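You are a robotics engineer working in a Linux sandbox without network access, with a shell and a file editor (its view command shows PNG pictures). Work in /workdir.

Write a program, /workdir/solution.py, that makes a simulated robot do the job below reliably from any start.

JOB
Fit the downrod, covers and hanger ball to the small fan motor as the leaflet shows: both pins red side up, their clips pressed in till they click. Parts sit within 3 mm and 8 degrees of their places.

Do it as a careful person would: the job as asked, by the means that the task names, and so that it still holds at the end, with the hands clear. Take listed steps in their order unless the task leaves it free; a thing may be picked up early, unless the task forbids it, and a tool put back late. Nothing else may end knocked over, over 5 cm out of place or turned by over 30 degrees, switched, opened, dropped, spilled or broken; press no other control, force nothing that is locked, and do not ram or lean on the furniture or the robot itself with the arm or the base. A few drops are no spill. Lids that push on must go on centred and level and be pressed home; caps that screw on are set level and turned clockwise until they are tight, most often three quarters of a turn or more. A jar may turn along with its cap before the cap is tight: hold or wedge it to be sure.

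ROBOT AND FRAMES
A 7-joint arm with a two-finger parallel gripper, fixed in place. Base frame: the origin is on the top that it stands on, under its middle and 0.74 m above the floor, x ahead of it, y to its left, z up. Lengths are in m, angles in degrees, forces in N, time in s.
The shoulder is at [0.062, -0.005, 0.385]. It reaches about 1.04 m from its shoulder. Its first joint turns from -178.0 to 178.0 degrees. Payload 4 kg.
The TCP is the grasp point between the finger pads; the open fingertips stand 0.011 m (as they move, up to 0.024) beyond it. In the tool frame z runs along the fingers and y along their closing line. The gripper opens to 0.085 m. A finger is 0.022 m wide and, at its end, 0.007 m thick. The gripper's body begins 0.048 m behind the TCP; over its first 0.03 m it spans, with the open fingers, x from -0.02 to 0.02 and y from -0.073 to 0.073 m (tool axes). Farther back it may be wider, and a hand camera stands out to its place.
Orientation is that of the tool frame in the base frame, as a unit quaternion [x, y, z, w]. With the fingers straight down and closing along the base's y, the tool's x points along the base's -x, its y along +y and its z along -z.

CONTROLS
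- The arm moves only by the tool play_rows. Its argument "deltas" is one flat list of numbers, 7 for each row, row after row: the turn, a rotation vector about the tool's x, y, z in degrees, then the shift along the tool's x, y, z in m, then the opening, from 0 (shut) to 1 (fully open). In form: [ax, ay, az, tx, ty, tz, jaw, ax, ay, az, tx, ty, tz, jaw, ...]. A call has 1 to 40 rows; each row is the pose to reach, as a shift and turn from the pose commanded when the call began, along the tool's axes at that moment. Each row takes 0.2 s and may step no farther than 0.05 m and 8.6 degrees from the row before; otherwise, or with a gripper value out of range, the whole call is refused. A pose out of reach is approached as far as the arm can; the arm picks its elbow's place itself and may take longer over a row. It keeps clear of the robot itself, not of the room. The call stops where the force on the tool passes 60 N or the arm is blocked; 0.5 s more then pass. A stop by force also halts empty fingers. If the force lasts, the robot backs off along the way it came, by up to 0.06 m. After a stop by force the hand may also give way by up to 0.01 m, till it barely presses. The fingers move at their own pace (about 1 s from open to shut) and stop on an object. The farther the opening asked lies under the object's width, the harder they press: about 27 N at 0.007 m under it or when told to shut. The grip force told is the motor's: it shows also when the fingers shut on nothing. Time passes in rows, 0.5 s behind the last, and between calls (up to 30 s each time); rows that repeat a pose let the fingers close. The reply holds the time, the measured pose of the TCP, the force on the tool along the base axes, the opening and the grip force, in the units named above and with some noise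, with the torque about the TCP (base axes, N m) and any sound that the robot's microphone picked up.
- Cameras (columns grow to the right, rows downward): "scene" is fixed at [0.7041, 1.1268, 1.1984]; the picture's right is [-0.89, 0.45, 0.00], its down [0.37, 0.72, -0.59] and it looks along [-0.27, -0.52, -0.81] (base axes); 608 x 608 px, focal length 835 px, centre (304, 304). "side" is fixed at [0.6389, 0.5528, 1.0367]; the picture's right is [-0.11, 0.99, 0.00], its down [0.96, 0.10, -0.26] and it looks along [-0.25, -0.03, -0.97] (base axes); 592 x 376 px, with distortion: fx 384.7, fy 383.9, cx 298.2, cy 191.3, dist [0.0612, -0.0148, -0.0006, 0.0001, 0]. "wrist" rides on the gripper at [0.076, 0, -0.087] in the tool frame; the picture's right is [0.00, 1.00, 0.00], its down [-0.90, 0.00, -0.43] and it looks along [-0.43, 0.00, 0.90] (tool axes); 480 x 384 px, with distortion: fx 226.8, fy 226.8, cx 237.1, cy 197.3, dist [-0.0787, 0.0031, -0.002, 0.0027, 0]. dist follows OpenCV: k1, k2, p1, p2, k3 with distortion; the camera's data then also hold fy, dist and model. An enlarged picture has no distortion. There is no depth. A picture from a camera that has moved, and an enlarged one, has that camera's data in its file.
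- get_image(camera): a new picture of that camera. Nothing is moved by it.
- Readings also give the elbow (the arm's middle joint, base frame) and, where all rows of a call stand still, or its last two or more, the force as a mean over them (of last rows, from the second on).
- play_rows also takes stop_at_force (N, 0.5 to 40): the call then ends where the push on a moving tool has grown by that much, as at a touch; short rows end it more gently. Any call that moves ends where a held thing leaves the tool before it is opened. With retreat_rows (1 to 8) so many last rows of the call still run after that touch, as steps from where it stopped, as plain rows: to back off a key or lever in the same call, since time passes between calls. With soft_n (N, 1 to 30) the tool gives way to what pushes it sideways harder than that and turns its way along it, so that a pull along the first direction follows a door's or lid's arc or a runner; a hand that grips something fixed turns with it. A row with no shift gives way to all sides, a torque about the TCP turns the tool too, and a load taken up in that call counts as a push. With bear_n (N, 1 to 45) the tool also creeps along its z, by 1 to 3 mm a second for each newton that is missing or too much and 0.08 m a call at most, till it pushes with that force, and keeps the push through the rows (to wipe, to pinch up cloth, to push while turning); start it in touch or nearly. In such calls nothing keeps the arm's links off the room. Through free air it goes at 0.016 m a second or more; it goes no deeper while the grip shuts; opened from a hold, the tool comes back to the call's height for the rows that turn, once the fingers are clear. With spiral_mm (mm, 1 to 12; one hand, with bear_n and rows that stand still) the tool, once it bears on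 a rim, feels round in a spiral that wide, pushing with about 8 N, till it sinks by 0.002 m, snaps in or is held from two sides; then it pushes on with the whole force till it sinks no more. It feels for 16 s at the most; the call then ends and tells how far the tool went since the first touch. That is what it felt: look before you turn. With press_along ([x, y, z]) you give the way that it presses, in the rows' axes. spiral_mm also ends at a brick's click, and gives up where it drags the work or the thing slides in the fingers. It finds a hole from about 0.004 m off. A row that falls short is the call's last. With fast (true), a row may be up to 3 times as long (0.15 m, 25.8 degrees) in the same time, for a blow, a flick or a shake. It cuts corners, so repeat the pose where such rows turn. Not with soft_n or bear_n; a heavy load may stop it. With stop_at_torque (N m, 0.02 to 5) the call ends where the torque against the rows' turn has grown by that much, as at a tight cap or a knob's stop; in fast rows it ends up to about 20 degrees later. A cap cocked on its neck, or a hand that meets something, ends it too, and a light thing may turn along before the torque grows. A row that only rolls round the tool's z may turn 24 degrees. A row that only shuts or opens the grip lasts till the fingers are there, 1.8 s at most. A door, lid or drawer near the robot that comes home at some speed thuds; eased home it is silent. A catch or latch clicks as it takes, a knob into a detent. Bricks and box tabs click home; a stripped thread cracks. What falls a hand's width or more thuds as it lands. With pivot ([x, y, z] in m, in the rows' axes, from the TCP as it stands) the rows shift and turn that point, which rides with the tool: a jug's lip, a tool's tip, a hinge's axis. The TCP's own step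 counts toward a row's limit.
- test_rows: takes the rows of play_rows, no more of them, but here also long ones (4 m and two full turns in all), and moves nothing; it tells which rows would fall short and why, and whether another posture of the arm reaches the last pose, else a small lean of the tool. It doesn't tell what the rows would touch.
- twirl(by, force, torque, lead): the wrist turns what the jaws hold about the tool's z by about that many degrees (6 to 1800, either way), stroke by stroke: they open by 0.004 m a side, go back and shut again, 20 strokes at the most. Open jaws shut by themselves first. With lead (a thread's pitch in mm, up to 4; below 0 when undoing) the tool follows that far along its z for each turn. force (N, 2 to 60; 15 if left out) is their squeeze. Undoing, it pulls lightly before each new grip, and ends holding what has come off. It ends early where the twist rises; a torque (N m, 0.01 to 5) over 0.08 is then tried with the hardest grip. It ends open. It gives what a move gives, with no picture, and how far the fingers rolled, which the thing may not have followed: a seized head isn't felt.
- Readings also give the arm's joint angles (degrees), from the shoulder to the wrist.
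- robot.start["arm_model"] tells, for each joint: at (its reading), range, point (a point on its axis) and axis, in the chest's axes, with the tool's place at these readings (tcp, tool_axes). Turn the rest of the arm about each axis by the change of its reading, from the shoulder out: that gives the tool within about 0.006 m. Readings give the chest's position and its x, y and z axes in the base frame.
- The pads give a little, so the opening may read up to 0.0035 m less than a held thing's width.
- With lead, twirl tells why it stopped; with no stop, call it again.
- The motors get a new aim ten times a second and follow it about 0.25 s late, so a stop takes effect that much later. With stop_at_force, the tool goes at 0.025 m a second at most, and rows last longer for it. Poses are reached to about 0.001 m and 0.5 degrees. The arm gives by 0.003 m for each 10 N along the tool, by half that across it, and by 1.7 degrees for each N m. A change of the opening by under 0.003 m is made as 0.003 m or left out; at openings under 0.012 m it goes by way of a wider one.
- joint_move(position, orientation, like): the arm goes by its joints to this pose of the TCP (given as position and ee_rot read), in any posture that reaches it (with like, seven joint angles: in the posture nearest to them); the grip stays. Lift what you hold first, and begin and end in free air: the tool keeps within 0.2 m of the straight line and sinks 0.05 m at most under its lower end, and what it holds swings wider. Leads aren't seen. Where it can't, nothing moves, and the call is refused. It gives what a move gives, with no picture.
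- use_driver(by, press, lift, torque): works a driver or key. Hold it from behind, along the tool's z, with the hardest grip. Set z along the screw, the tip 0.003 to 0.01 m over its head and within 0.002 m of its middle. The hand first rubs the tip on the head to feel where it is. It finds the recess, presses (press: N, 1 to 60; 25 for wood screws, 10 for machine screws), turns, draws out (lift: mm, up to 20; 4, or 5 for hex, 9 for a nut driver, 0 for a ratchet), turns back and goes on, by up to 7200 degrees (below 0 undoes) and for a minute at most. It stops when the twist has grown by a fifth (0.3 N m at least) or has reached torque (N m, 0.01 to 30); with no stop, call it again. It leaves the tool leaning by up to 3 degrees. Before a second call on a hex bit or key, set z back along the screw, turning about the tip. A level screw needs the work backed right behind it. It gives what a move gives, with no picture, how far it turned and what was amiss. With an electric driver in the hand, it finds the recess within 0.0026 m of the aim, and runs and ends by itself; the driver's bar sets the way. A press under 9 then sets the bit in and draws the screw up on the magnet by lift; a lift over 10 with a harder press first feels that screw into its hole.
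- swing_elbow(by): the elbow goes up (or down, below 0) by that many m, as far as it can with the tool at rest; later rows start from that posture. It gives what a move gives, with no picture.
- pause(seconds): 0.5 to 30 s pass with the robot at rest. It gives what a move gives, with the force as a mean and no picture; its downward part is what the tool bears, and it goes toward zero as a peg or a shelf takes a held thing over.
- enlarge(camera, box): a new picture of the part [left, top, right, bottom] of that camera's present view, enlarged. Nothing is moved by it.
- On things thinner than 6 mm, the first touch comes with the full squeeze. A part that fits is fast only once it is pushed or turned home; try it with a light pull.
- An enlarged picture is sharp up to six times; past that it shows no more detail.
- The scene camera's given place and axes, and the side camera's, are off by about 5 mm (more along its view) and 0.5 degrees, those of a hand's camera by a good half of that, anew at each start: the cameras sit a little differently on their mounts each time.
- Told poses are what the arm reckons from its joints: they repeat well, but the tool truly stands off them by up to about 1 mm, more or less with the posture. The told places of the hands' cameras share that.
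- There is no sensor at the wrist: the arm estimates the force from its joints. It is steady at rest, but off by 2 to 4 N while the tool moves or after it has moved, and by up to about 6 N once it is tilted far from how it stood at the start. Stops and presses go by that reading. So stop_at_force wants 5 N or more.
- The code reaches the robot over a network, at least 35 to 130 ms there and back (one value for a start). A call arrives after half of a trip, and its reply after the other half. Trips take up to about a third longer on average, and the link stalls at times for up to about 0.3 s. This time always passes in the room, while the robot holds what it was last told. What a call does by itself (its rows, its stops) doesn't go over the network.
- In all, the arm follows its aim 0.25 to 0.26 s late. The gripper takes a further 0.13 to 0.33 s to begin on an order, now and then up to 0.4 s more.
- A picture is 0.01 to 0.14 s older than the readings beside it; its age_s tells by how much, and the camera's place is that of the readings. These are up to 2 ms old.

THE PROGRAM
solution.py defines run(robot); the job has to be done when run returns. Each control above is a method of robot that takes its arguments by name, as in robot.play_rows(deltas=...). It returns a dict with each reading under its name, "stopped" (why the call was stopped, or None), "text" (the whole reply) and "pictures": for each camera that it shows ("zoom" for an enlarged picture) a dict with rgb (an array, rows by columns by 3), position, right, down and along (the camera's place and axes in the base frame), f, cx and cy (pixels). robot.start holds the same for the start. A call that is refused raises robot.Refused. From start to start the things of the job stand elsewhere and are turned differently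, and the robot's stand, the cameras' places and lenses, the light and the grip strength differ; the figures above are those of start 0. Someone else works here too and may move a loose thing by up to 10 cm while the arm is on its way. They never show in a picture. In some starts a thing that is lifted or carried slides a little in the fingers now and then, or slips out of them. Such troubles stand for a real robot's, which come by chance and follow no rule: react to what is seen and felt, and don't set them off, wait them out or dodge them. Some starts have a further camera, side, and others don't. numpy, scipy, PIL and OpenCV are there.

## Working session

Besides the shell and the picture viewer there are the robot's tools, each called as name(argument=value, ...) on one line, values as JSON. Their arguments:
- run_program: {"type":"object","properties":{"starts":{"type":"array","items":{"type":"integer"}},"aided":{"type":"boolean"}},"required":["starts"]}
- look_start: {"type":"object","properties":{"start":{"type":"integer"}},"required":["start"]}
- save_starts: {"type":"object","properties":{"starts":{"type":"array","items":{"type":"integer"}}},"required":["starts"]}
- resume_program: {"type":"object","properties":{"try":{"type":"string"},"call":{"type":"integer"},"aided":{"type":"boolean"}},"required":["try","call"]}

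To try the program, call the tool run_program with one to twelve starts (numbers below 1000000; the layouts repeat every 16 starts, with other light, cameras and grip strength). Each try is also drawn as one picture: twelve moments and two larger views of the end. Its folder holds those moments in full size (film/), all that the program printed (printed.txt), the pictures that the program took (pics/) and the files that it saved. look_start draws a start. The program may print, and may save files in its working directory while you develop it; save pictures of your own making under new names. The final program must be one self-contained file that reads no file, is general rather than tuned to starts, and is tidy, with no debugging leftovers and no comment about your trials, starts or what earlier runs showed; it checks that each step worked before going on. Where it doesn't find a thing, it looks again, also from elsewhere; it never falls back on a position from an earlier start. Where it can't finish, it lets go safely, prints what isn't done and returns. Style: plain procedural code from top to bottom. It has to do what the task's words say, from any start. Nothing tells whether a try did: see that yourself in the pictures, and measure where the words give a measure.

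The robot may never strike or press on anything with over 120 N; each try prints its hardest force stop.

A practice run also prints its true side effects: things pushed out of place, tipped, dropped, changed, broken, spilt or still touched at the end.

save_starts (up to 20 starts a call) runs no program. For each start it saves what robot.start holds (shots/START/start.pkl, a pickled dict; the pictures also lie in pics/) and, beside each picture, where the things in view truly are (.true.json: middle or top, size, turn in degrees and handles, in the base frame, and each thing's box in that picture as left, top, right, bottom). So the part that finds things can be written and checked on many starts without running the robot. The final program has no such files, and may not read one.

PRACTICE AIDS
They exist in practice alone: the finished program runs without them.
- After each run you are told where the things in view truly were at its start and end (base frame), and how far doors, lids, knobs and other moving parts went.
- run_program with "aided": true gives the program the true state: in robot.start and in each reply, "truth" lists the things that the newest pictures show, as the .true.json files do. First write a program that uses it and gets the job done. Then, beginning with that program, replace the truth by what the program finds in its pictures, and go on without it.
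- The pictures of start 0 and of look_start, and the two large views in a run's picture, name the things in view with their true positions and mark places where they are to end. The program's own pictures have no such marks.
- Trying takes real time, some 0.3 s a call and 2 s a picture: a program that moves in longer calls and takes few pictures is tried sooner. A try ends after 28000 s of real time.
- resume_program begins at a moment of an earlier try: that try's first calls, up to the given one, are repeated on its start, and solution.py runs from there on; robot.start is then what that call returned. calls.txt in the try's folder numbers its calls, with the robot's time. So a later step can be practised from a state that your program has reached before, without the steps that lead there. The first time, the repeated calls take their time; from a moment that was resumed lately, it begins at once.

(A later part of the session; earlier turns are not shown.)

```bash
cd /workdir && cat t/trace.py lg.py ov.py dev.py t/resume.py t/full.py edit.py && ls runs/015_start104 | head -30 && ls runs/015_start104/film
```

```text
# ======== development tracing
import pickle, time, traceback
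np.set_printoptions(precision=1, suppress=True, linewidth=200)
_log = [None]; _n = [0]; _t0 = time.time()
def log(*a):
    if _log[0] is None: _log[0] = open('log.txt', 'a', buffering=1)
    print(*a, file=_log[0])
def pose_text(T):
    return '%s %s' % (np.round(T[:3, 3], 1), np.round(Rotation.from_matrix(T[:3, :3]).as_euler('ZYX', degrees=True), 1))
def in_kit(T):
    return inverse(kit()) @ T if 'motor' in things else T
class Traced:
    def __init__(s, robot): s.r = robot; s.start = robot.start; s.Refused = robot.Refused; s.n = 0
    def __getattr__(s, name):
        def call(**k):
            extra = {a: b for a, b in k.items() if a not in ('deltas', 'position', 'orientation', 'like')}
            try: r = getattr(s.r, name)(**k)
            except s.Refused as e:
                log('  REFUSED', name, e, np.round(k.get('like', 0))); raise
            s.n += 1
            if 'position' in r:
                T = shift(1000 * np.array(r['position'])); T[:3, :3] = Rotation.from_quat(r['ee_rot']).as_matrix()
                known = ('stopped', 'text', 't', 'position', 'ee_rot', 'force', 'wrist_torque', 'width', 'grasp_force', 'joint angles', 'elbow', "joints allow a turn about the tool's z of", 'chest position', 'chest axes', 'truth', 'pictures')
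                log(' #%d' % s.n, name[:5], extra or '', 't', r['t'], pose_text(in_kit(T)), 'F', in_kit(np.eye(4))[:3, :3] @ r['force'], 'w', round(r['width'] * 1000, 1), ('STOP ' + r['stopped'][11:50]) if r['stopped'] else '', {a: b for a, b in r.items() if a not in known and a != 'mean force' and not a.startswith('stopped')} or '', np.round(r['joint angles']).astype(int) if name == 'joint_move' else '')
            else: log(' #%d' % s.n, name, k.get('camera', r['text'][:200]))
            if 'truth' in r: rig['truth'] = r['truth']
            return r
        return call
_make_view = make_view
def make_view(picture, camera):
    v = _make_view(picture, camera); _n[0] += 1; v['id'] = _n[0]
    with open('view%03d.pkl' % _n[0], 'wb') as f:
        pickle.dump(dict(picture={k: (cv2.imencode('.png', np.asarray(x).astype(np.uint8))[1] if k == 'rgb' else x) for k, x in picture.items()}, camera=camera, joints=rig['joints'], arm=rig['arm'], tool=rig['tool'], width=rig['width'], mount=rig['mount'], drift=rig['drift'], call=getattr(rig['robot'], 'n', 0),
                         lens={k: l['T'] for k, l in rig['lens'].items()}, things={k: (t['T'], t['held']) for k, t in things.items()}, truth=rig.get('truth')), f)
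    log('   view', _n[0], camera)
    return v

def checkpoint(label):
    n = rig['robot'].n
    state = dict(rig={k: v for k, v in rig.items() if k != 'robot' and not isinstance(k, tuple)}, things={k: {a: b for a, b in t.items() if a != 'shape'} for k, t in things.items()}, n=n, view=_n[0])
    pickle.dump(state, open('state%03d.pkl' % n, 'wb')); log('==== checkpoint', label, 'call', n)
def restore(robot, run, n):
    state = pickle.load(open('/workdir/runs/%s/state%03d.pkl' % (run, n), 'rb'))
    rig.clear(); things.clear(); rig.update(state['rig'], robot=Traced(robot)); rig['robot'].n = state['n']; _n[0] = state['view']
    for k, t in state['things'].items(): things[k] = dict(t, shape=SHAPES[k.split()[-1]])
    log('restored', run, n, 'off by', np.array(robot.start['position']) * 1000 - rig['tool'][:3, 3] if 'position' in robot.start else '')

def _wrap(name, after):
    f = globals()[name]
    def g(*a, **k):
        t = time.process_time(); before = {n: th['T'] for n, th in things.items()}
        r = f(*a, **k); after(r, before, time.process_time() - t, *a, **k); return r
    globals()[name] = g
_last = {}
_wrap('fit', lambda r, b, t, *a, **k: _last.update(found=r.round(2).tolist()))
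_wrap('best_fit', lambda r, b, t, *a, **k: _last.update(q=np.round(r, 2).tolist(), all=_last.get('all', []) + [round(r[0], 2)]))
_wrap('tint', lambda r, b, t, *a, **k: _last.update(tints=_last.get('tints', []) + [round(r, 2)]))
def _obs(r, before, t, point, size, free, fixed=()):
    log('OBSERVE', 'ok' if r else 'BAD', free, list(fixed), _last['q'], _last['found'][:2], 'drift', pose_text(rig['drift'])); _last.clear()
    for n in free:
        m = ''
        if n in SEATS and SEATS[n][0] in things and misfit(n)[1] < 40: m = 'misfit %s' % np.round(misfit(n), 1)
        log('     ', n, 'change', pose_text(inverse(before[n]) @ things[n]['T']), 'now', pose_text(in_kit(pose_of(n))), m)
_wrap('observe', _obs)
def _rec(r, before, t, name, T):
    q = np.array(_last['all'][-len(_last['tints']):]) * (0.4 + 0.6 * np.array(_last['tints'])); k = np.argmax(q)
    log('RECOGNISE', name, r, 'q %.2f' % q[k], 'tint', _last['tints'][k], pose_text(in_kit(things[name]['T'] if r else T)), np.round(100 * q).astype(int) if len(q) > 1 else ''); _last.clear()
_wrap('recognise', _rec)
def _plan(r, before, t, name, goals, relay=True):
    log('PLAN', name, 'cpu %.0f' % t, None if r is None else (pose_text(r[0]['T']), 'cost %.0f' % r[0]['cost'], 'place ' + pose_text(in_kit(r[2])) if r[2] is not None else 'direct'))
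_wrap('plan_taking', _plan)
_wrap('calibrate', lambda *a: log('CALIBRATE', _last['found'], pose_text(rig['lens']['wrist']['T'])))
_wrap('calibrate_scene_camera', lambda *a: log('SCENE', _last['found'], pose_text(rig['lens']['scene']['T'])))
_wrap('survey', lambda *a: checkpoint('survey'))
def _done(r, b, t, name):
    log('DONE', name, np.round(misfit(name), 1), pose_text(in_kit(pose_of(name)))); rig['done'] = rig.get('done', []) + [name]; checkpoint(name)
_wrap('fit_part', _done)
def _announce(name):
    f = globals()[name]
    def g(*a, **k):
        log('>>', name, *[x for x in a if isinstance(x, (str, float, int))]); return f(*a, **k)
    globals()[name] = g
for _f in ('pick', 'lift', 'lay_down', 'bring_in', 'slide_home', 'click_home', 'let_go', 'free_hand', 'feel_for_hole', 'search'): _announce(_f)
def _trouble(self, *a): log('TROUBLE', *a); Exception.__init__(self, *a)
Trouble.__init__ = _trouble
# lg.py run pattern before after [nth]: compact log excerpt
import sys,re
L=[l.rstrip() for l in open(f'runs/{sys.argv[1]}/log.txt')]
out=[]
for l in L:
    if re.match(r' #\d+ (enlarge|get_image|pause)',l): continue
    if l.startswith('   view'):
        if out and out[-1].startswith('v'): out[-1]+=' '+l.split()[1]
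        else: out.append('v'+l.split()[1])
        continue
    l=re.sub(r"\{'stop_at_force': (\d+)\}",r'S\1',l); l=re.sub(r'\s+',' ',l).replace('[ ','[').replace(' ]',']').replace('play_ ','').replace('. ',' ').replace('.]',']')
    out.append(l.strip())
hits=[i for i,l in enumerate(out) if re.search(sys.argv[2],l)]
i=hits[int(sys.argv[5]) if len(sys.argv)>5 else 0]
print('\n'.join(l[:190] for l in out[max(0,i-int(sys.argv[3])):i+int(sys.argv[4])+1]))
# ov.py run cols width names ids... : saved views with the outlines of the named things as believed when the picture was taken
import sys
from dev import *
run,cols,w,names=sys.argv[1],int(sys.argv[2]),int(sys.argv[3]),[n.replace('_',' ') for n in sys.argv[4].split(',') if n!='-']
ims=[]
for n in sys.argv[5:]:
    v=view(run,int(n)); B={k:dict(T=T,held=h,shape=SHAPES[k.split()[-1]]) for k,(T,h) in v['things'].items()}
    ims.append(draw(v,[B[k] for k in names if k in B],scale=min(w/v['rgb'].shape[1],0.8*w/v['rgb'].shape[0]),others=list(B.values())))
tile(ims,cols,'v/a.png'); print('ok')
import json,numpy as np,cv2
from PIL import Image
def load(path):
    c=json.load(open(path[:-4]+'.json')); c={k:(np.array(v) if isinstance(v,list) else v) for k,v in c.items()}
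    c['rgb']=np.array(Image.open(path).convert('RGB')); return c
def pr(c,P):
    d=np.array(P)-c['position']; z=d@c['along']
    return np.stack([c['f']*(d@c['right'])/z+c['cx']-.5,c['f']*(d@c['down'])/z+c['cy']-.5],-1)
def rect(c,O,ex,ey,xr,yr,res=0.1,grid=5,shift=(0,0)):
    """rectified picture on a plane, mm grid"""
    xs=np.arange(xr[0],xr[1],res); ys=np.arange(yr[1],yr[0],-res)
    X,Y=np.meshgrid(xs,ys); P=np.array(O)+(X[...,None]*np.array(ex)+Y[...,None]*np.array(ey))/1000
    uv=(pr(c,P)+shift).astype(np.float32); im=cv2.remap(c['rgb'],uv[...,0],uv[...,1],cv2.INTER_CUBIC)
    ov=im.copy()
    for x in range(int(np.ceil(xr[0]/grid))*grid,int(xr[1]),grid):
        u=int(round((x-xr[0])/res)); cv2.line(ov,(u,0),(u,len(ys)),(0,255,255),1); 
    for y in range(int(np.ceil(yr[0]/grid))*grid,int(yr[1]),grid):
        v=int(round((yr[1]-y)/res)); cv2.line(ov,(0,v),(len(xs),v),(0,255,255),1)
    im=cv2.addWeighted(im,.75,ov,.25,0)
    for x in range(int(np.ceil(xr[0]/grid))*grid,int(xr[1]),grid): cv2.putText(im,str(x),(int((x-xr[0])/res)+1,10),0,.35,(255,0,255))
    for y in range(int(np.ceil(yr[0]/grid))*grid,int(yr[1]),grid): cv2.putText(im,str(y),(0,int((yr[1]-y)/res)-1),0,.35,(255,0,255))
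    return im
def tile(ims,cols,out):
    h=max(i.shape[0] for i in ims);w=max(i.shape[1] for i in ims)
    W=np.zeros((h*((len(ims)+cols-1)//cols),w*cols,3),np.uint8)
    for k,i in enumerate(ims): W[(k//cols)*h:(k//cols)*h+i.shape[0],(k%cols)*w:(k%cols)*w+i.shape[1]]=i
    Image.fromarray(W).save(out)
import pickle,core
from core import *
np.set_printoptions(precision=2,suppress=True,linewidth=200)
def lenses(): return dict(wrist=estimate(np.eye(4),[3,3,4,.3,.3,.3]),scene=estimate(np.eye(4),[5,5,10,.5,.5,.5]))
def view(run,n,lens=None):
    d=pickle.load(open(f'runs/{run}/view{n:03d}.pkl','rb')); p=d['picture']; p['rgb']=cv2.imdecode(p['rgb'],1)
    if lens is None:
        lens=lenses()
        for k in lens: lens[k]['T']=d['lens'][k]
    if 'arm' not in rig: set_up(types.SimpleNamespace(start=pickle.load(open('shots/0/start.pkl','rb'))))
    if 'arm' in d: rig['arm']=d['arm']
    rig['joints']=d['joints'] if 'joints' in d else (postures(d['tool'],np.zeros(7)) or [np.zeros(7)])[0]
    rig.update(tool=d['tool'],width=d['width'],mount=d['mount'],lens=lens,drift=d.get('drift',np.eye(4)))
    v=make_view(p,d['camera']); v.update(id=n,things=d['things'],truth=d['truth'],call=d['call'],reading=d['tool']); return v
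def draw(v,bodies=(),scale=1,others=(),text='',crop=None):
    im=cv2.resize(v['rgb'],None,fx=scale,fy=scale,interpolation=cv2.INTER_CUBIC if scale>1 else cv2.INTER_AREA)
    for b in bodies:
        P,T=outline(v,b,[o for o in others if o is not b])
        for u in (project(v,carry(placed(b,v),P))+.5)*scale-.5: im[min(int(round(u[1])),im.shape[0]-1),min(int(round(u[0])),im.shape[1]-1)]=(255,0,255)
    if crop: im=np.ascontiguousarray(im[int(crop[1]*scale):int(crop[3]*scale),int(crop[0]*scale):int(crop[2]*scale)])
    cv2.putText(im,f"{v.get('id','')} {text}",(2,12),0,.45,(0,255,255)); return im
def pt(T): return '%s %s'%(np.round(T[:3,3],2),np.round(Rotation.from_matrix(T[:3,:3]).as_euler('ZYX',degrees=True),2))
from scipy.spatial import cKDTree
from scipy.optimize import least_squares
def refine(pairs,unknowns,par,rebuild,reaches=(6,4,3,2),others=(),psig=2.0):
    """joint fit of poses and shape parameters; rebuild(par) resets the bodies' shapes"""
    keys=list(par); p00=np.array([par[k] for k in keys],float)
    for reach in reaches:
        rebuild(par); obs=[]; pairs=[(v,b) for v,b in pairs if len(outline(v,b,[o for o in others if o is not b])[0])>3]
        for v,b in pairs:
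            P,T=outline(v,b,[o for o in others if o is not b]); px,n=pixels_and_normals(v,b,P,T); o,c=nearest_edges(v,px,n,reach)
            obs.append((P,T,px+o[:,None]*n,n,np.sqrt(c)))
        T0=[u['T'].copy() for u in unknowns]; last=[None]
        def res(x):
            if last[0] is None or np.any(last[0]!=x[:len(keys)]):
                par.update(zip(keys,x)); rebuild(par); last[0]=x[:len(keys)].copy()
            out=[(x[:len(keys)]-p00)/psig]
            for i,u in enumerate(unknowns):
                d=x[len(keys)+6*i:][:6]; u['T']=T0[i]@shift(d[:3])@turn(d[3:]); E=inverse(u['prior'])@u['T']; out.append(np.r_[E[:3,3],turn_vector(E)]/u['spread'])
            for (v,b),(P,T,t,n,c) in zip(pairs,obs):
                Q,U=edges_from(b['shape'],carry(inverse(placed(b,v)),eye_pose(v)[:3,3]))
                j=cKDTree(np.c_[Q,3*U]).query(np.c_[P,3*T])[1]
                Q=Q[j]+U[j]*np.sum((P-Q[j])*U[j],1)[:,None]
                r=np.sum((project(v,carry(placed(b,v),Q))-t)*n,1); s=0.4*reach
                out.append(c*r/np.sqrt(1+(r/s)**2))
            return np.concatenate(out)
        x=np.r_[[par[k] for k in keys],np.zeros(6*len(unknowns))]
        for it in range(3):
            r=res(x); J=np.array([(res(x+0.004*e)-r)/0.004 for e in np.eye(len(x))]).T
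            d=np.linalg.lstsq(J,-r,rcond=None)[0]
            x=min((x+a*d for a in (0,.1,.3,.6,1)),key=lambda y:np.sum(res(y)**2))
        res(x)
    print({k:round(float(v),2) for k,v in par.items()},np.array([support(v,b,others) for v,b in pairs]))

import types,glob
def truth_of(n):
    tr={}
    for f in sorted(glob.glob(f'shots/{n}/pics/*.true.json')):
        for t in json.load(open(f))['things']: tr[(t['name'],tuple(t['centre']))]=t
    return list(tr.values())
def true_things(tr):
    out={}
    rod=[t for t in tr if 'short' in t['name']][0]
    K=shift(rod['centre'][0]*1000,rod['centre'][1]*1000,0)@turn(Z,rod['yaw']-25)@shift(-175,-65,0)
    for n in ('motor','board','holders'): out[n]=estimate(K,[1,1,.4,.05,.05,.3],SHAPES[n])
    k=0
    for t in tr:
        n=t['name'].split()[-1].replace('downrod','rod'); T=shift(np.array(t['centre'])*1000)@turn(Z,t['yaw'])
        if n=='pin':
            k+=1; R=turn(Y,-t['tilt']) if t['tilt']<60 else turn(Y,-5)@turn(X,90)
            out['pin %d'%k]=estimate(T@R@shift(16,0,0),[1]*6,SHAPES['pin'])
        elif n in ('rod','cover','ring','canopy','ball'):
            if t['tilt']>2: T=shift(T[:3,3])@turn(K[:3,0],t['tilt'])
            out[n]=estimate(T@shift(0,0,-SHAPES[n]['bound'][0][2]),[1]*6,SHAPES[n])
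    for i,(x,y) in enumerate(CLIP_BLOCKS): out['clip %d'%(i+1)]=estimate(K@shift(x,y-3.5,13.2)@turn(X,1.),[1]*6,SHAPES['clip'])
    return out
def world(n):
    st=pickle.load(open(f'shots/{n}/start.pkl','rb')); set_up(types.SimpleNamespace(start=st)); things.update(true_things(truth_of(n))); return st
def state(run,n):
    s=pickle.load(open(f'runs/{run}/state{n:03d}.pkl','rb')); rig.clear(); things.clear(); rig.update(s['rig'])
    for k,t in s['things'].items(): things[k]=dict(t,shape=SHAPES[k.split()[-1]])
def run(robot):
    restore(robot, *open('/workdir/resume.txt').read().split()[:1], int(open('/workdir/resume.txt').read().split()[1]))
    try:
        for name in SEATS:
            if name not in rig.get('done', []): fit_part(name)
    except Exception:
        log(traceback.format_exc()); print(traceback.format_exc()[-400:])
_run = run
def run(robot):
    try: _run(Traced(robot))
    except Exception:
        log(traceback.format_exc()); print(traceback.format_exc()[-400:])
    log('END real', int(time.time() - _t0))
def sub(path, a, b, n=1):
    path='/workdir/src/'+path if '/' not in path else path
    s=open(path).read(); assert s.count(a)==1 or (n==0 and s.count(a)), (path,s.count(a),a); open(path,'w').write(s.replace(a,b))
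def redef(path, name, text):
    """replace a top-level function"""
    import re
    path='/workdir/src/'+path; s=open(path).read()
    m=re.search(r'^def %s\(.*?(?=^\S|\Z)'%name, s, re.S|re.M); 
    a=s.index('def %s('%name); m=re.compile(r'\n(?=\S)').search(s,a+4); b=m.end() if m else len(s)
    open(path,'w').write(s[:a]+(text.strip('\n')+('\n\n\n' if m else '\n') if text else '')+s[b:])
calls.txt
film
film.png
log.txt
pics
printed.txt
solution.py
state054.pkl
state093.pkl
state169.pkl
view001.pkl
view002.pkl
view003.pkl
view004.pkl
view005.pkl
view006.pkl
view007.pkl
view008.pkl
view009.pkl
view010.pkl
view011.pkl
view012.pkl
view013.pkl
view014.pkl
view015.pkl
view016.pkl
view017.pkl
view018.pkl
view019.pkl
view020.pkl
00_0s.png
01_18s.png
02_38s.png
03_60s.png
04_80s.png
05_101s.png
06_134s.png
07_160s.png
08_190s.png
09_227s.png
10_289s.png
11_334s.png
```

```bash
cd /workdir && python3 lg.py 015_start104 ">> pick lower clip" 2 130 | cut -c1-260
```

```text
==== checkpoint lower pin call 169
PLAN lower clip cpu 5 ('[-0 26.8 44] [90 32 180]', 'cost 23', 'direct')
>> pick lower clip
#170 t 252.0 [40.2 -0 310.2] [0.6 28.2 -178.8] F [-1.1 0.5 2.6] w 24.1
#171 joint t 258.7 [-185.6 -110.7 310.4] [-179.9 25 179.9] F [2.3 3.3 -0.1] w 24.1 [-43 14 -25 118 -25 41 -98]
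#172 t 261.1 [-186.1 -111 108.8] [-179.8 24.9 179.9] F [0.6 -0.4 0.2] w 24.1
v75 76
OBSERVE ok ['lower clip'] [] [0.78] [[0.96, 0.79], [0.59, 0.4]] drift [0.5 -0 0.1] [0 0 -0]
lower clip change [-0.7 0 0.2] [-0.3 2.3 -0.6] now [-145.7 -114.4 13.9] [-0.3 2.3 -0.6]
#176 t 263.8 [-186 -111 109.2] [-179.8 24.9 179.9] F [0.6 -0.4 0.2] w 13.3
#177 t 267.3 [-185.4 -110.1 220.8] [-179.8 24.9 180] F [0.7 0.7 -1.5] w 13.3
#178 joint t 274.0 [-143.7 -87.2 220.1] [91.3 32.4 -177.1] F [1.1 1 0.7] w 13.3 [55 31 40 127 -146 -20 -97]
#179 t 275.9 [-144 -87.2 102.4] [91.3 32.5 -177.2] F [-1.7 1 -0.2] w 13.3
v77 78
OBSERVE ok ['lower clip'] [] [0.93] [[0.89, 0.79], [0.97, 0.79]] drift [0 -0.4 0] [-0 0 0]
lower clip change [1 -0.3 -0.1] [-0.1 -0.5 0.7] now [-144.8 -114.7 13.8] [-0.4 1.9 0.1]
#183 S8 t 280.5 [-143 -88.3 72.7] [90.7 32 -177.5] F [-0.7 1.3 0.8] w 13.3
v79 80
OBSERVE ok ['lower clip'] [] [0.97] [[0.99, 0.79], [0.96, 0.79]] drift [0 -0.3 0] [0 0 0]
lower clip change [-0 -0.3 0] [-0 -0 -0.3] now [-144.8 -115 13.8] [-0.4 1.8 -0.3]
#187 S8 t 285.0 [-142.4 -87.3 57.8] [90.8 32.6 -178] F [-2.8 2 1.3] w 13.3
#188 t 286.4 [-142.6 -87.2 57.6] [90.7 32.6 -177.9] F [-3.4 2 1.4] w 1.0
>> lift lower clip
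#189 t 289.4 [-142.8 -87.1 102.6] [90.8 32.5 -178] F [-0.4 2.5 -0.1] w 1.0
v81 82
OBSERVE ok ['lower clip'] [] [0.82] [[0.68, 0.92], [0.96, 0.94]] drift [0.2 -0.4 0.1] [0 0 0]
lower clip change [-0.5 -0 0.2] [-2.3 0.3 -0.2] now [-144.9 -115.6 58.7] [-2.7 1.8 -0.9]
>> bring_in lower clip
#193 t 293.0 [-142.7 -87.4 190.6] [90.7 32.5 -178] F [-1.8 2.3 1.3] w 1.0
#194 joint t 296.0 [-45.2 35.7 190.3] [92.4 30.6 179.7] F [0.4 1.4 0.2] w 1.0 [46 35 1 116 -129 -40 -131]
#195 t 297.0 [-46.3 36.1 182.4] [92.4 30.5 179.8] F [0.1 2.7 1.2] w 1.0
v83 84
OBSERVE ok ['lower clip', 'lower pin', 'rod'] ['motor'] [0.92, 0.92, 0.98, 0.88] [[0.86, 0.94], [0.98, 0.91]] drift [-0.3 -0.7 -0.1] [-0 -0 0]
lower clip change [0 0.4 -0.7] [-0 -0.6 0.1] now [-45.4 9.4 138.1] [0.2 -0.6 1.3] misfit [41.4 27.2 1.3]
lower pin change [0.2 0.3 -0.1] [0.1 -0.1 -0.9] now [16.5 0.1 106.4] [0.2 0 0.2] misfit [0.5 0.6 0.3]
rod change [-0 -0 0] [-0.3 -0 0] now [0.2 -0 90.8] [0.5 -0.2 0.1] misfit [-0.2 0.2 0.5]
#199 S8 t 301.8 [-19.9 26.5 161.8] [93.1 32.1 -179.2] F [-0 4.1 1.5] w 1.0
v85 86
OBSERVE ok ['lower clip', 'lower pin', 'rod'] ['motor'] [0.86, 0.95, 0.98, 0.83] [[0.83, 0.91], [0.9, 0.9]] drift [-0.5 -0.6 0.7] [-0 -0.1 0.1]
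lower clip change [0.1 0.6 0.5] [0.2 -0.2 0.2] now [-20 -1.1 117.9] [0.4 -0 -0.1] misfit [21.3 1.1 0.2]
lower pin change [0.1 0.1 0] [0.1 0.1 -0.2] now [16.6 0.2 106.4] [0.3 0.1 0] misfit [0.6 0.6 0.3]
rod change [-0.1 -0.1 0] [0.2 0.1 -0.1] now [0.1 -0.1 90.8] [0.7 -0.1 -0.1] misfit [-0.2 0.1 0.7]
#203 S8 t 304.7 [-19.8 28.2 157.6] [93.1 31.8 -179.1] F [-0.4 3.3 1.4] w 1.0
v87 88
OBSERVE ok ['lower clip', 'lower pin', 'rod'] ['motor'] [0.89, 0.95, 0.97, 0.86] [[0.84, 0.91], [0.94, 0.88]] drift [-0.6 -0.4 0.7] [-0 -0.1 0.1]
lower clip change [-0 0.2 0.2] [-0 -0 -0.1] now [-19.9 0.8 113.7] [0.4 0.2 0.2] misfit [17 0.8 0.3]
lower pin change [0 0 -0] [0 0 -0.1] now [16.6 0.2 106.4] [0.3 0.1 -0.1] misfit [0.6 0.6 0.4]
rod change [-0.1 -0 -0] [0.1 0 0] now [0.1 -0.1 90.8] [0.8 -0 -0.1] misfit [-0.2 0.1 0.8]
#207 S8 t 307.4 [-19.1 27.5 156.4] [93.1 32.1 -179.2] F [-0.4 4 1.5] w 1.0
v89 90
OBSERVE ok ['lower clip', 'lower pin', 'rod'] ['motor'] [0.84, 0.92, 0.96, 0.83] [[0.84, 0.9], [0.83, 0.88]] drift [-0.5 -0.4 0.7] [-0 -0.1 0.1]
lower clip change [0 -0 0.2] [-0 -0.1 -0.6] now [-19.2 -0.4 113] [0.4 -0.1 -0.8] misfit [16.3 0.8 0.9]
lower pin change [0 0 0] [0 -0 0.1] now [16.6 0.2 106.4] [0.3 0.1 0] misfit [0.6 0.6 0.4]
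rod change [-0 -0 -0] [-0 0 -0] now [0 -0.1 90.8] [0.8 -0 -0.1] misfit [-0.2 0.1 0.8]
#211 S8 t 310.1 [-19.9 27.2 155.4] [92.8 31.4 -178.9] F [-0.4 2.6 1.7] w 1.0
>> click_home lower clip
#212 S6 t 313.1 [-20.3 27.1 146.2] [93 31.4 -178.9] F [-0.4 4.7 -0.1] w 1.0
v91 92
OBSERVE ok ['lower clip', 'lower pin', 'rod'] ['motor'] [0.77, 0.92, 0.99, 0.8] [[0.6, 0.85], [0.94, 0.84]] drift [-0.2 -0.2 1.2] [-0 -0 0.1]
lower clip change [-0.4 -0.2 0.2] [-0.4 0.7 0.7] now [-20.7 -0.1 102] [-0.3 0.9 0.6] misfit [5.9 0.7 1.8]
lower pin change [-0.2 0.1 -0.3] [-0.2 -0.4 -0.7] now [16.4 0.3 106.1] [0.2 -0.3 -0.6] misfit [0.4 0.9 0.7]
rod change [0 -0 -0] [-0.1 0.1 -0.1] now [0 -0.1 90.8] [0.8 0.1 -0.2] misfit [-0.2 0.1 0.8]
#216 t 316.2 [-20.2 27 144.2] [93 31.4 -178.9] F [-0.2 4 -0.3] w 1.0
#217 t 317.4 [-20.1 26.8 142] [93 31.4 -178.9] F [0.1 3.5 1.1] w 1.0
#218 t 318.6 [-19.8 26.9 141.6] [92.8 31.6 -179] F [-0.1 3.7 4.8] w 1.0
#219 t 319.8 [-19.7 26.8 141.6] [92.9 31.7 -179.1] F [0.1 4.1 6.8] w 1.0
#220 t 321.0 [-19 27.9 140.8] [92.9 31.8 -179.2] F [-0 5.2 10.5] w 1.0
#221 t 322.2 [-18.2 28.6 140.2] [92.8 31.9 -179.3] F [0.1 6.2 12] w 1.0
#222 t 323.4 [-17.2 29.9 139.1] [92.8 31.8 -179.5] F [0.3 8.8 14.3] w 1.8
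#223 t 324.6 [-17.2 30.3 137.9] [92.7 32 -179.6] F [-1 8.9 17] w 1.0 {'heard': 'snap'}
#224 t 326.6 [-17.4 30.5 138.1] [92.9 32.1 -179.4] F [-0.4 3.8 1.6] w 1.0
v93 94
OBSERVE ok ['lower clip', 'lower pin', 'rod'] ['motor'] [0.62, 0.82, 0.94, 0.76] [[0.6, 0.56], [0.62, 1.0]] drift [-0.2 -0.4 1.4] [-0 -0 0.1]
lower clip change [-0.6 -1.7 1.2] [-1.2 0.3 -3.7] now [-18.1 0.8 95.3] [-1.4 0.8 -3.6] misfit [-0.7 2.6 3.3]
lower pin change [-0.1 0.2 0.4] [0.6 -0.7 -4.9] now [16.3 0.6 106.5] [0.7 -1 -5.5] misfit [0.3 0.7 5.6]
rod change [-0 -0 0] [-0 0 0] now [0 -0.1 90.8] [0.7 0.1 -0.2] misfit [-0.2 0.1 0.8]
>> let_go lower clip
#228 t 330.8 [-18.3 31.1 138.3] [92.8 32.1 -179.3] F [-2.4 5.4 2.8] w 6.3
#229 t 333.0 [-18.4 69.1 169.3] [92.9 32.1 -179.4] F [-0.6 2.1 -0.9] w 6.3
v95 96
OBSERVE ok ['lower clip', 'lower pin', 'rod'] ['motor'] [0.77, 0.9, 0.9, 0.81] [[0.75, 0.97], [0.79, 0.82]] drift [-0.1 -0.3 0.7] [-0 0 0.1]
lower clip change [1 1.1 -0.7] [-2.7 -1.3 3.9] now [-17.1 1.9 94.5] [-3.9 -0.6 0.2] misfit [-1.6 4.7 8.4]
lower pin change [-0.2 -0.1 -0.2] [0.2 0.8 -1.2] now [16.1 0.5 106.3] [0.8 -0.2 -6.7] misfit [0.1 0.9 6.8]
rod change [-0 0 0] [-0.1 0.3 -0.2] now [-0 -0.1 90.8] [0.7 0.4 -0.4] misfit [-0.2 0.1 0.9]
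PLAN lower clip cpu 4 None
TROUBLE there is no way to take the lower clip
END real 1178
```

```bash
cd /workdir && rm -f v/a.png && python3 ov.py 015_start104 3 600 lower_clip,lower_pin 91 93 95 92 94 96 && cat runs/015_start104/printed.txt | cut -c1-600
```

```text
ok
Trying again: the fingers did not close on the lower pin.
Stopped: there is no way to take the lower clip. Not fitted: lower clip, cover, ring, canopy, ball, upper pin, upper clip.
```

View /workdir/v/a.png

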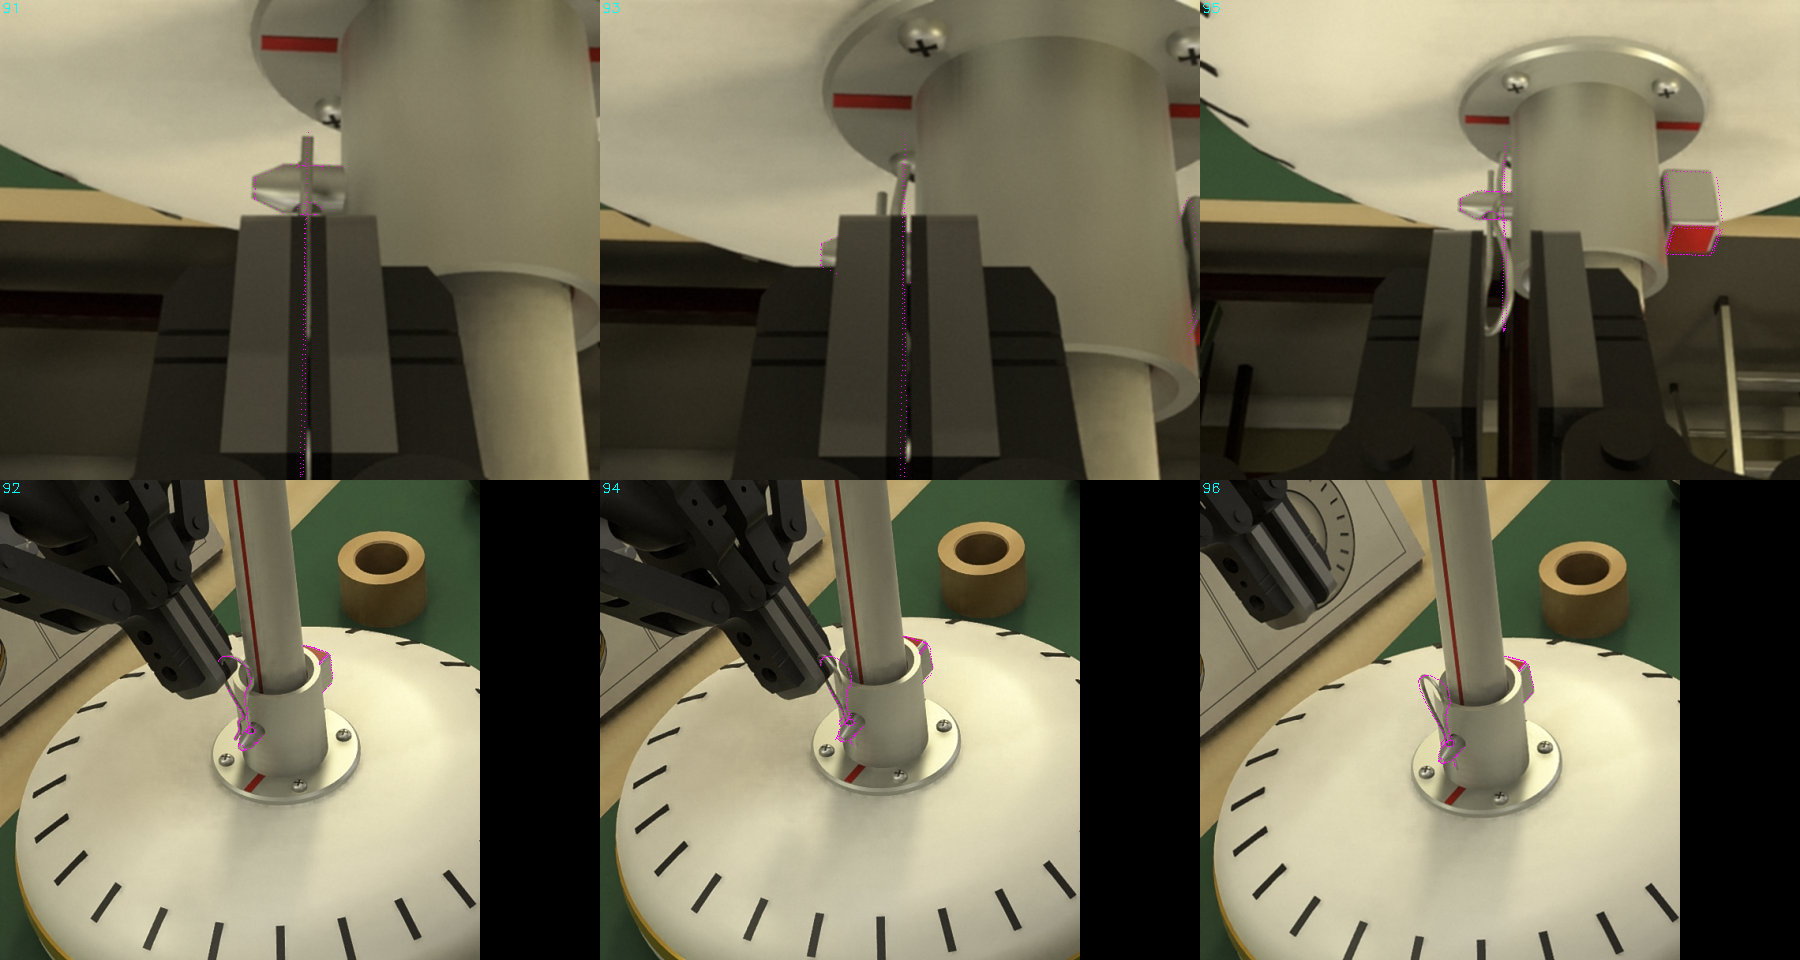

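```bash
cd /workdir && python3 lg.py 015_start106 ">> click_home lower clip" 0 48 | cut -c1-200; echo; python3 lg.py 015_start98 ">> click_home lower clip" 0 30 | cut -c1-200
```

```text
>> click_home lower clip
#324 S6 t 427.4 [-18.4 26.8 144.8] [91.8 27.6 -179] F [0.6 -0.1 0.3] w 1.3
v141 142
OBSERVE ok ['lower clip', 'lower pin', 'rod'] ['motor'] [0.9, 0.78, 0.99, 0.79] [[0.87, 0.85], [0.99, 0.12]] drift [-0.6 -0 1] [0 -0.1 0]
lower clip change [-0.1 -0.5 0.7] [0 0.2 -0.3] now [-19.1 0.9 102.4] [-0.8 1 -0.9] misfit [5.7 0.2 1]
lower pin change [-0.2 0.1 -0.3] [-0.4 -0.5 -0.6] now [17.5 0.3 106.3] [-1.5 0.4 -1.1] misfit [1.5 0.8 2]
rod change [0 -0 0] [-0 -0 0] now [-0 0 90.8] [-0.2 0.1 -0] misfit [-0.2 0 0.2]
#328 t 431.2 [-18.4 26.9 142.6] [91.8 27.6 -179] F [1.6 1.1 -0] w 1.3
#329 t 432.5 [-18.8 25.6 141.2] [91.7 27.6 -179] F [0.4 0.1 1.5] w 1.3
#330 t 433.7 [-18.5 26.2 140.5] [91.6 27.7 -179] F [-1.5 0.5 4.6] w 1.3
#331 t 434.9 [-18.4 26.7 140.2] [91.6 27.8 -179.1] F [-2.1 0.8 6.8] w 1.3
#332 t 436.2 [-18.4 27.1 139.9] [91.6 27.9 -179.1] F [-2.5 1.8 10.7] w 1.3
#333 t 437.4 [-18.4 27.2 139.8] [91.4 28.1 -179.3] F [-3.7 2.4 14.6] w 1.3
#334 t 438.6 [-18.4 27.2 139.7] [91.4 28.2 -179.3] F [-4.7 3 18.5] w 1.3
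#335 t 439.9 [-18.3 27.1 139.6] [91.4 28.3 -179.4] F [-5.3 3.5 20.5] w 1.3
#336 t 441.1 [-18.2 27.2 139.5] [91.2 28.4 -179.4] F [-6.4 4 24.3] w 1.3
#337 t 442.4 [-18.1 27.3 139.4] [91.1 28.7 -179.5] F [-7.5 4.7 28] w 1.3
#338 t 443.6 [-17.9 27 139.1] [90.9 28.8 -179.5] F [-8.7 5.3 31.8] w 1.3
#339 t 444.9 [-17.9 27.1 138.9] [90.8 28.9 -179.7] F [-9.9 5.9 35.5] w 1.3
#340 t 446.1 [-17.7 27.1 138.8] [90.8 29.1 -179.7] F [-11.2 6.4 39.2] w 1.3
#341 t 447.4 [-17.6 27.2 138.6] [90.8 29.3 -179.8] F [-12.3 6.9 43] w 1.3
#342 t 448.6 [-17.5 27.3 138.8] [90.7 29.4 -180] F [-12.9 8.3 46.8] w 1.3
#343 t 449.8 [-17.4 27.4 138.7] [90.6 29.6 179.9] F [-12.9 8.1 50] w 1.3
#344 t 451.1 [-17.4 27.3 138.8] [90.9 29.4 -179.8] F [-12.1 7.8 43.2] w 1.3
TROUBLE the lower clip did not click
>> free_hand
>> let_go lower clip
#345 t 453.4 [-18.4 27.5 139.3] [90.9 29.4 -179.4] F [-1.1 -0.1 0.8] w 6.1
#346 t 455.6 [-18.9 62.3 151.3] [91.5 27.8 -179.1] F [2.5 -0.5 -2.1] w 5.1
PLAN lower clip cpu 3 None
TROUBLE there is no way to take the lower clip
END real 1700

>> click_home lower clip
#180 S6 t 241.2 [-18.9 25.3 146.4] [90.8 24.1 -179.1] F [0.8 0.6 1.6] w 1.2
v79 80
OBSERVE ok ['lower clip', 'lower pin', 'rod'] ['motor'] [0.88, 0.8, 0.92, 0.83] [[0.8, 0.85], [0.96, 0.94]] drift [-0.3 -0.6 0.6] [-0.1 -0.1 0]
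lower clip change [-0 -0.6 0.8] [0.3 0.1 -0.5] now [-20.2 0.1 102.3] [-0.1 1 0.2] misfit [6.1 0.5 7.7]
lower pin change [0.3 0.1 -0.4] [0.1 -0.7 -7.7] now [16.9 0.4 105.8] [-0.1 0.2 -7.4] misfit [0.9 1.2 7.4]
rod change [-0.1 -0 0] [0 0 0] now [0.2 0.3 90.6] [-0.5 -0 -0.1] misfit [-0.4 0.4 0.5]
#184 t 244.4 [-19 25.2 144.5] [90.8 24.1 -179.1] F [0.3 0.6 2.4] w 1.2
#185 t 245.6 [-19.1 25.3 142.4] [90.8 24.1 -179.1] F [0.1 0.1 1.3] w 1.2
#186 t 246.8 [-19.7 25.3 141.7] [91 24.3 -179] F [0.2 -0.3 4.5] w 1.2
#187 t 248.0 [-20 25.2 141.3] [91 24.2 -179] F [0.7 0.1 6.2] w 1.2
#188 t 249.2 [-20.9 26.2 140.4] [90.9 24.1 -178.8] F [0.9 2.4 7.9] w 1.2
#189 t 250.4 [-20.7 26.6 138.3] [90.9 24.1 -178.9] F [-0 3.7 8.3] w 1.5 {'heard': 'snap'}
#190 t 251.8 [-20.4 26.8 139.5] [90.9 24.2 -179.2] F [0.1 0.5 3.8] w 1.5
v81 82
OBSERVE ok ['lower clip', 'lower pin', 'rod'] ['motor'] [0.76, 0.77, 0.93, 0.8] [[0.81, 0.84], [0.71, 0.9]] drift [-0.4 -0.6 0.5] [-0.1 -0.1 0]
lower clip change [-0.1 -0.7 1.7] [-0.3 0.2 -0.4] now [-21.6 1.3 96.7] [-0.3 1.1 -0.2] misfit [0.8 3.4 9.2]
lower pin change [-0.4 0.1 0.2] [1.1 -0.3 -1.9] now [16.5 0.5 106.1] [1 0.1 -9.3] misfit [0.5 1 9.4]
rod change [0.1 -0.1 0] [0.3 -0.1 0.1] now [0.3 0.2 90.6] [-0.2 -0.1 0] misfit [-0.4 0.3 0.2]
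>> let_go lower clip
#194 t 255.0 [-21.2 27.1 138] [90.8 23.9 -178.8] F [-1.9 2.8 -0.7] w 5.6
#195 t 257.2 [-19.4 60.3 176.4] [91 23.9 -178.7] F [-0.7 0.2 0.7] w 6.0
v83 84
OBSERVE ok ['lower clip', 'lower pin', 'rod'] ['motor'] [0.83, 0.86, 0.95, 0.82] [[0.88, 0.95], [0.78, 0.9]] drift [-0.3 -0.6 0] [-0.1 0 0]
lower clip change [1.5 -1.1 -0.5] [9.4 -0.4 -3.6] now [-20.2 0.3 96.2] [9.1 0.7 -3.7] misfit [-0.1 1.5 8.7]
lower pin change [-0.1 -0.1 0] [-0.2 -0 3.1] now [16.3 0.3 106.1] [0.8 -0 -6.2] misfit [0.3 0.9 6.2]
rod change [0.1 0 -0.1] [0.2 -0 -0.1] now [0.3 0.2 90.5] [0 -0.1 -0] misfit [-0.5 0.4 0.1]
PLAN lower clip cpu 5 None
TROUBLE there is no way to take the lower clip
END real 925
```

```bash
cd /workdir && python3 lg.py 015_start111 ">> bring_in lower pin" 0 75 | grep -v "^rod change" | cut -c1-200
```

```text
>> bring_in lower pin
#106 t 137.1 [256.5 -166.6 189.8] [54.7 4.3 156.2] F [-1.1 2.1 -2] w 12.0
#107 joint t 140.9 [84.5 0.4 189.9] [0.7 24.1 179.2] F [-0.6 0.7 -0.8] w 12.0 [72 66 2 40 7 97 19]
#108 t 142.3 [84.9 0.8 126.4] [0.7 24.1 179] F [-0.4 2.2 0.4] w 12.0
v49 50
OBSERVE ok ['lower pin', 'rod'] ['motor'] [0.77, 0.93, 0.77] [[0.66, 1.0], [0.91, 0.25]] drift [-0.7 0 0.4] [-0 -0 0]
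lower pin change [-3.6 0.3 -0.9] [-1.7 10.2 -0.3] now [62.5 0.7 106.3] [-1.4 10.3 -0.1] misfit [46.5 1 10.4]
#112 S8 t 145.8 [82.7 0.2 131.3] [1.8 13.4 178.8] F [-0.4 1.2 -1.7] w 12.0
v51 52
OBSERVE ok ['lower pin', 'rod'] ['motor'] [0.78, 0.97, 0.79] [[0.8, 1.0], [0.65, 0.05]] drift [-0.4 0.2 0.2] [-0 -0 0]
lower pin change [0.7 -0.4 0.6] [2.1 1.5 -0.2] now [65.3 -0.5 107.6] [1.9 1.4 -0.2] misfit [49.3 0.8 2.4]
#116 S8 t 149.4 [78.4 0.8 131.2] [-0.1 12.3 178.6] F [0.6 1.3 -1.5] w 12.0
v53 54
OBSERVE ok ['lower pin', 'rod'] ['motor'] [0.84, 0.96, 0.79] [[0.84, 1.0], [0.0, 0.0]] drift [-0 0.3 -0.1] [-0.1 -0 0]
lower pin change [-2.1 0.2 -1.7] [-0.1 0.8 -1] now [59.8 0.3 105.8] [-0.1 0.9 -1.3] misfit [43.8 1.2 1.6]
#120 S8 t 152.1 [80.1 -0.5 132.1] [0.3 11.5 -179.8] F [0.5 0.5 -1] w 12.0
>> slide_home lower pin
#121 S7 t 154.2 [74.8 0.1 131.5] [0.4 11 -179.7] F [1.5 1.1 -1.4] w 12.0 STOP row 8: the force on the tool changed by
v55 56
OBSERVE ok ['lower pin', 'rod'] ['motor'] [0.9, 0.97, 0.79] [[0.9, 1.0], [0.0, 0.0]] drift [-0.2 0.1 0.1] [-0 -0 0]
lower pin change [-0.7 -0.1 -0.3] [0.4 2.2 -0.3] now [56.3 -0.1 106.6] [0.4 2.4 -0.2] misfit [40.3 0.5 2.5]
#125 S15 t 157.3 [78.1 -0.5 132] [0.3 11.8 -179.9] F [0.5 1.8 -0.7] w 12.0
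v57 58
OBSERVE ok ['lower pin', 'rod'] ['motor'] [0.89, 0.95, 0.8] [[0.89, 1.0], [0.0, 0.0]] drift [-0.1 0.3 0.1] [-0 -0 0]
lower pin change [-1 -0 -0.8] [-0.2 0.2 -0.4] now [57.9 -0.3 105.8] [0.2 2.7 -0.6] misfit [41.9 1.3 2.7]
#129 S8 t 160.0 [77 -0.9 134.6] [0.2 8.7 -179.3] F [-1 1.2 -0.8] w 12.0
#130 S10 t 163.4 [65.2 -0.8 135.3] [0.2 8.5 -179.3] F [0.8 0.8 -0.3] w 12.0 STOP row 14: the force on the tool changed b
v59 60
OBSERVE ok ['lower pin', 'rod'] ['motor'] [0.82, 0.94, 0.78] [[0.82, 0.88], [0.0, 0.0]] drift [0.4 0.3 -0.5] [-0 -0 0]
lower pin change [-0.3 -0 -1.1] [0.2 -3.3 -0.5] now [46.8 -0.1 106.5] [0.2 -3.5 -0.4] misfit [30.8 0.5 3.6]
>> feel_for_hole lower pin
#134 {'bear_n': 10, 'spiral_mm': 3, 'press_along': [-0.9889494063022806, -0.002032953746501848, 0.14823946462878973]} t 172.6 [32.1 -0.5 130.2] [0.1 14.8 -179] F [1.4 0.5 -0.6] w 12.0 STOP r
#135 S13 t 174.0 [37.4 -0.3 130.2] [0.1 14.7 -179] F [0.2 0.7 -0.7] w 12.0
v61 62
OBSERVE ok ['lower pin', 'rod'] ['motor'] [0.82, 0.61, 0.76] [[0.82, 0.66], [0.0, 0.0]] drift [2.9 0.8 -0.2] [-0 0 0]
lower pin change [-0 0 -0.4] [0.2 -1.7 0.2] now [18.2 -0.2 102.7] [0.2 0.7 0.1] misfit [2.2 4.3 0.7]
#139 S16 t 177.4 [35.8 -0.5 130.4] [0.1 14.7 -179] F [0.7 0.9 -0.8] w 12.0
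v63 64
OBSERVE ok ['lower pin', 'rod'] ['motor'] [0.83, 0.61, 0.81] [[0.82, 0.66], [0.0, 0.0]] drift [3.5 0.7 -0.4] [0 0 -0]
lower pin change [-0.3 0 -0.2] [0.1 -0.1 0.2] now [16.9 -0.4 102.7] [0.2 0.5 0.2] misfit [0.9 4.3 0.6]
>> let_go lower pin
#143 t 181.4 [36 -0.5 130.4] [0.1 14.7 -179] F [0.7 0.5 -0.4] w 24.0
#144 t 183.6 [59.4 -1.4 174.8] [0.1 14.6 -179] F [-0.3 0.9 0.3] w 24.0
v65 66
OBSERVE ok ['lower pin', 'rod'] ['motor'] [0.82, 0.92, 0.86] [[0.75, 0.67], [0.88, 0.53]] drift [3.5 0.8 -0.7] [0.1 0 -0]
lower pin change [5.1 0.8 2.9] [-0.9 0.9 -1.5] now [22.1 0.4 105.5] [-0.7 1.4 -1.3] misfit [6.1 1.6 2.1]
PLAN lower pin cpu 3 ('[20.9 0 16.8] [0 25 180]', 'cost -6', 'direct')
>> pick lower pin
#148 joint t 190.4 [43.7 0.3 166.8] [-1.4 26.3 178.6] F [-0.1 1.1 0.1] w 24.0 [70 63 0 52 9 90 16]
v67 68
OBSERVE ok ['lower pin'] [] [0.86] [[0.81, 0.66], [0.91, 0.65]] drift [0.4 -0.2 0.1] [0 0 0]
lower pin change [-3.3 0.3 0.3] [1.4 0.7 0.6] now [18.8 0.7 105.8] [0.6 2.2 -0.6] misfit [2.8 1.4 2.4]
#152 S8 t 194.9 [39.4 0.9 136.7] [0.3 27.3 179.2] F [-0.3 1.1 1.1] w 24.0
v69 70
OBSERVE ok ['lower pin'] [] [0.76] [[0.71, 0.66], [0.9, 0.09]] drift [0.5 -0.4 0] [0 0 0]
lower pin change [-0.3 0 0] [1.3 0.2 -0.1] now [18.5 0.7 105.9] [1.9 2.4 -0.7] misfit [2.5 1.3 3.2]
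#156 S8 t 199.4 [40.3 1.1 120.9] [1.8 27.3 179.2] F [0.7 0.5 0.7] w 24.0
#157 t 201.3 [40.6 1.4 121.3] [1.8 27.3 179.2] F [0.4 0.4 0.9] w 12.0
v71 72
OBSERVE ok ['lower pin', 'rod'] ['motor'] [0.92, 0.94, 0.78] [[0.92, 0.6], [0.0, 0.0]] drift [2.3 1 0.8] [0 0 -0]
lower pin change [0.2 -0.2 -0.6] [-1.3 -0.1 0.1] now [20 -0.3 104.8] [0.7 2.2 -0.6] misfit [4 2.2 2.4]
#161 S8 t 205.0 [38.3 0.8 123.7] [1.1 24.7 179.8] F [1.8 0.1 -4.2] w 12.0
>> slide_home lower pin
#162 S7 t 206.0 [36.9 0.8 123.7] [1.2 24.9 179.8] F [2.7 1 -3.8] w 12.0
v73 74
OBSERVE ok ['lower pin', 'rod'] ['motor'] [0.89, 0.98, 0.77] [[0.89, 0.65], [0.0, 0.0]] drift [2.2 0.9 0.8] [0 0 -0]
```

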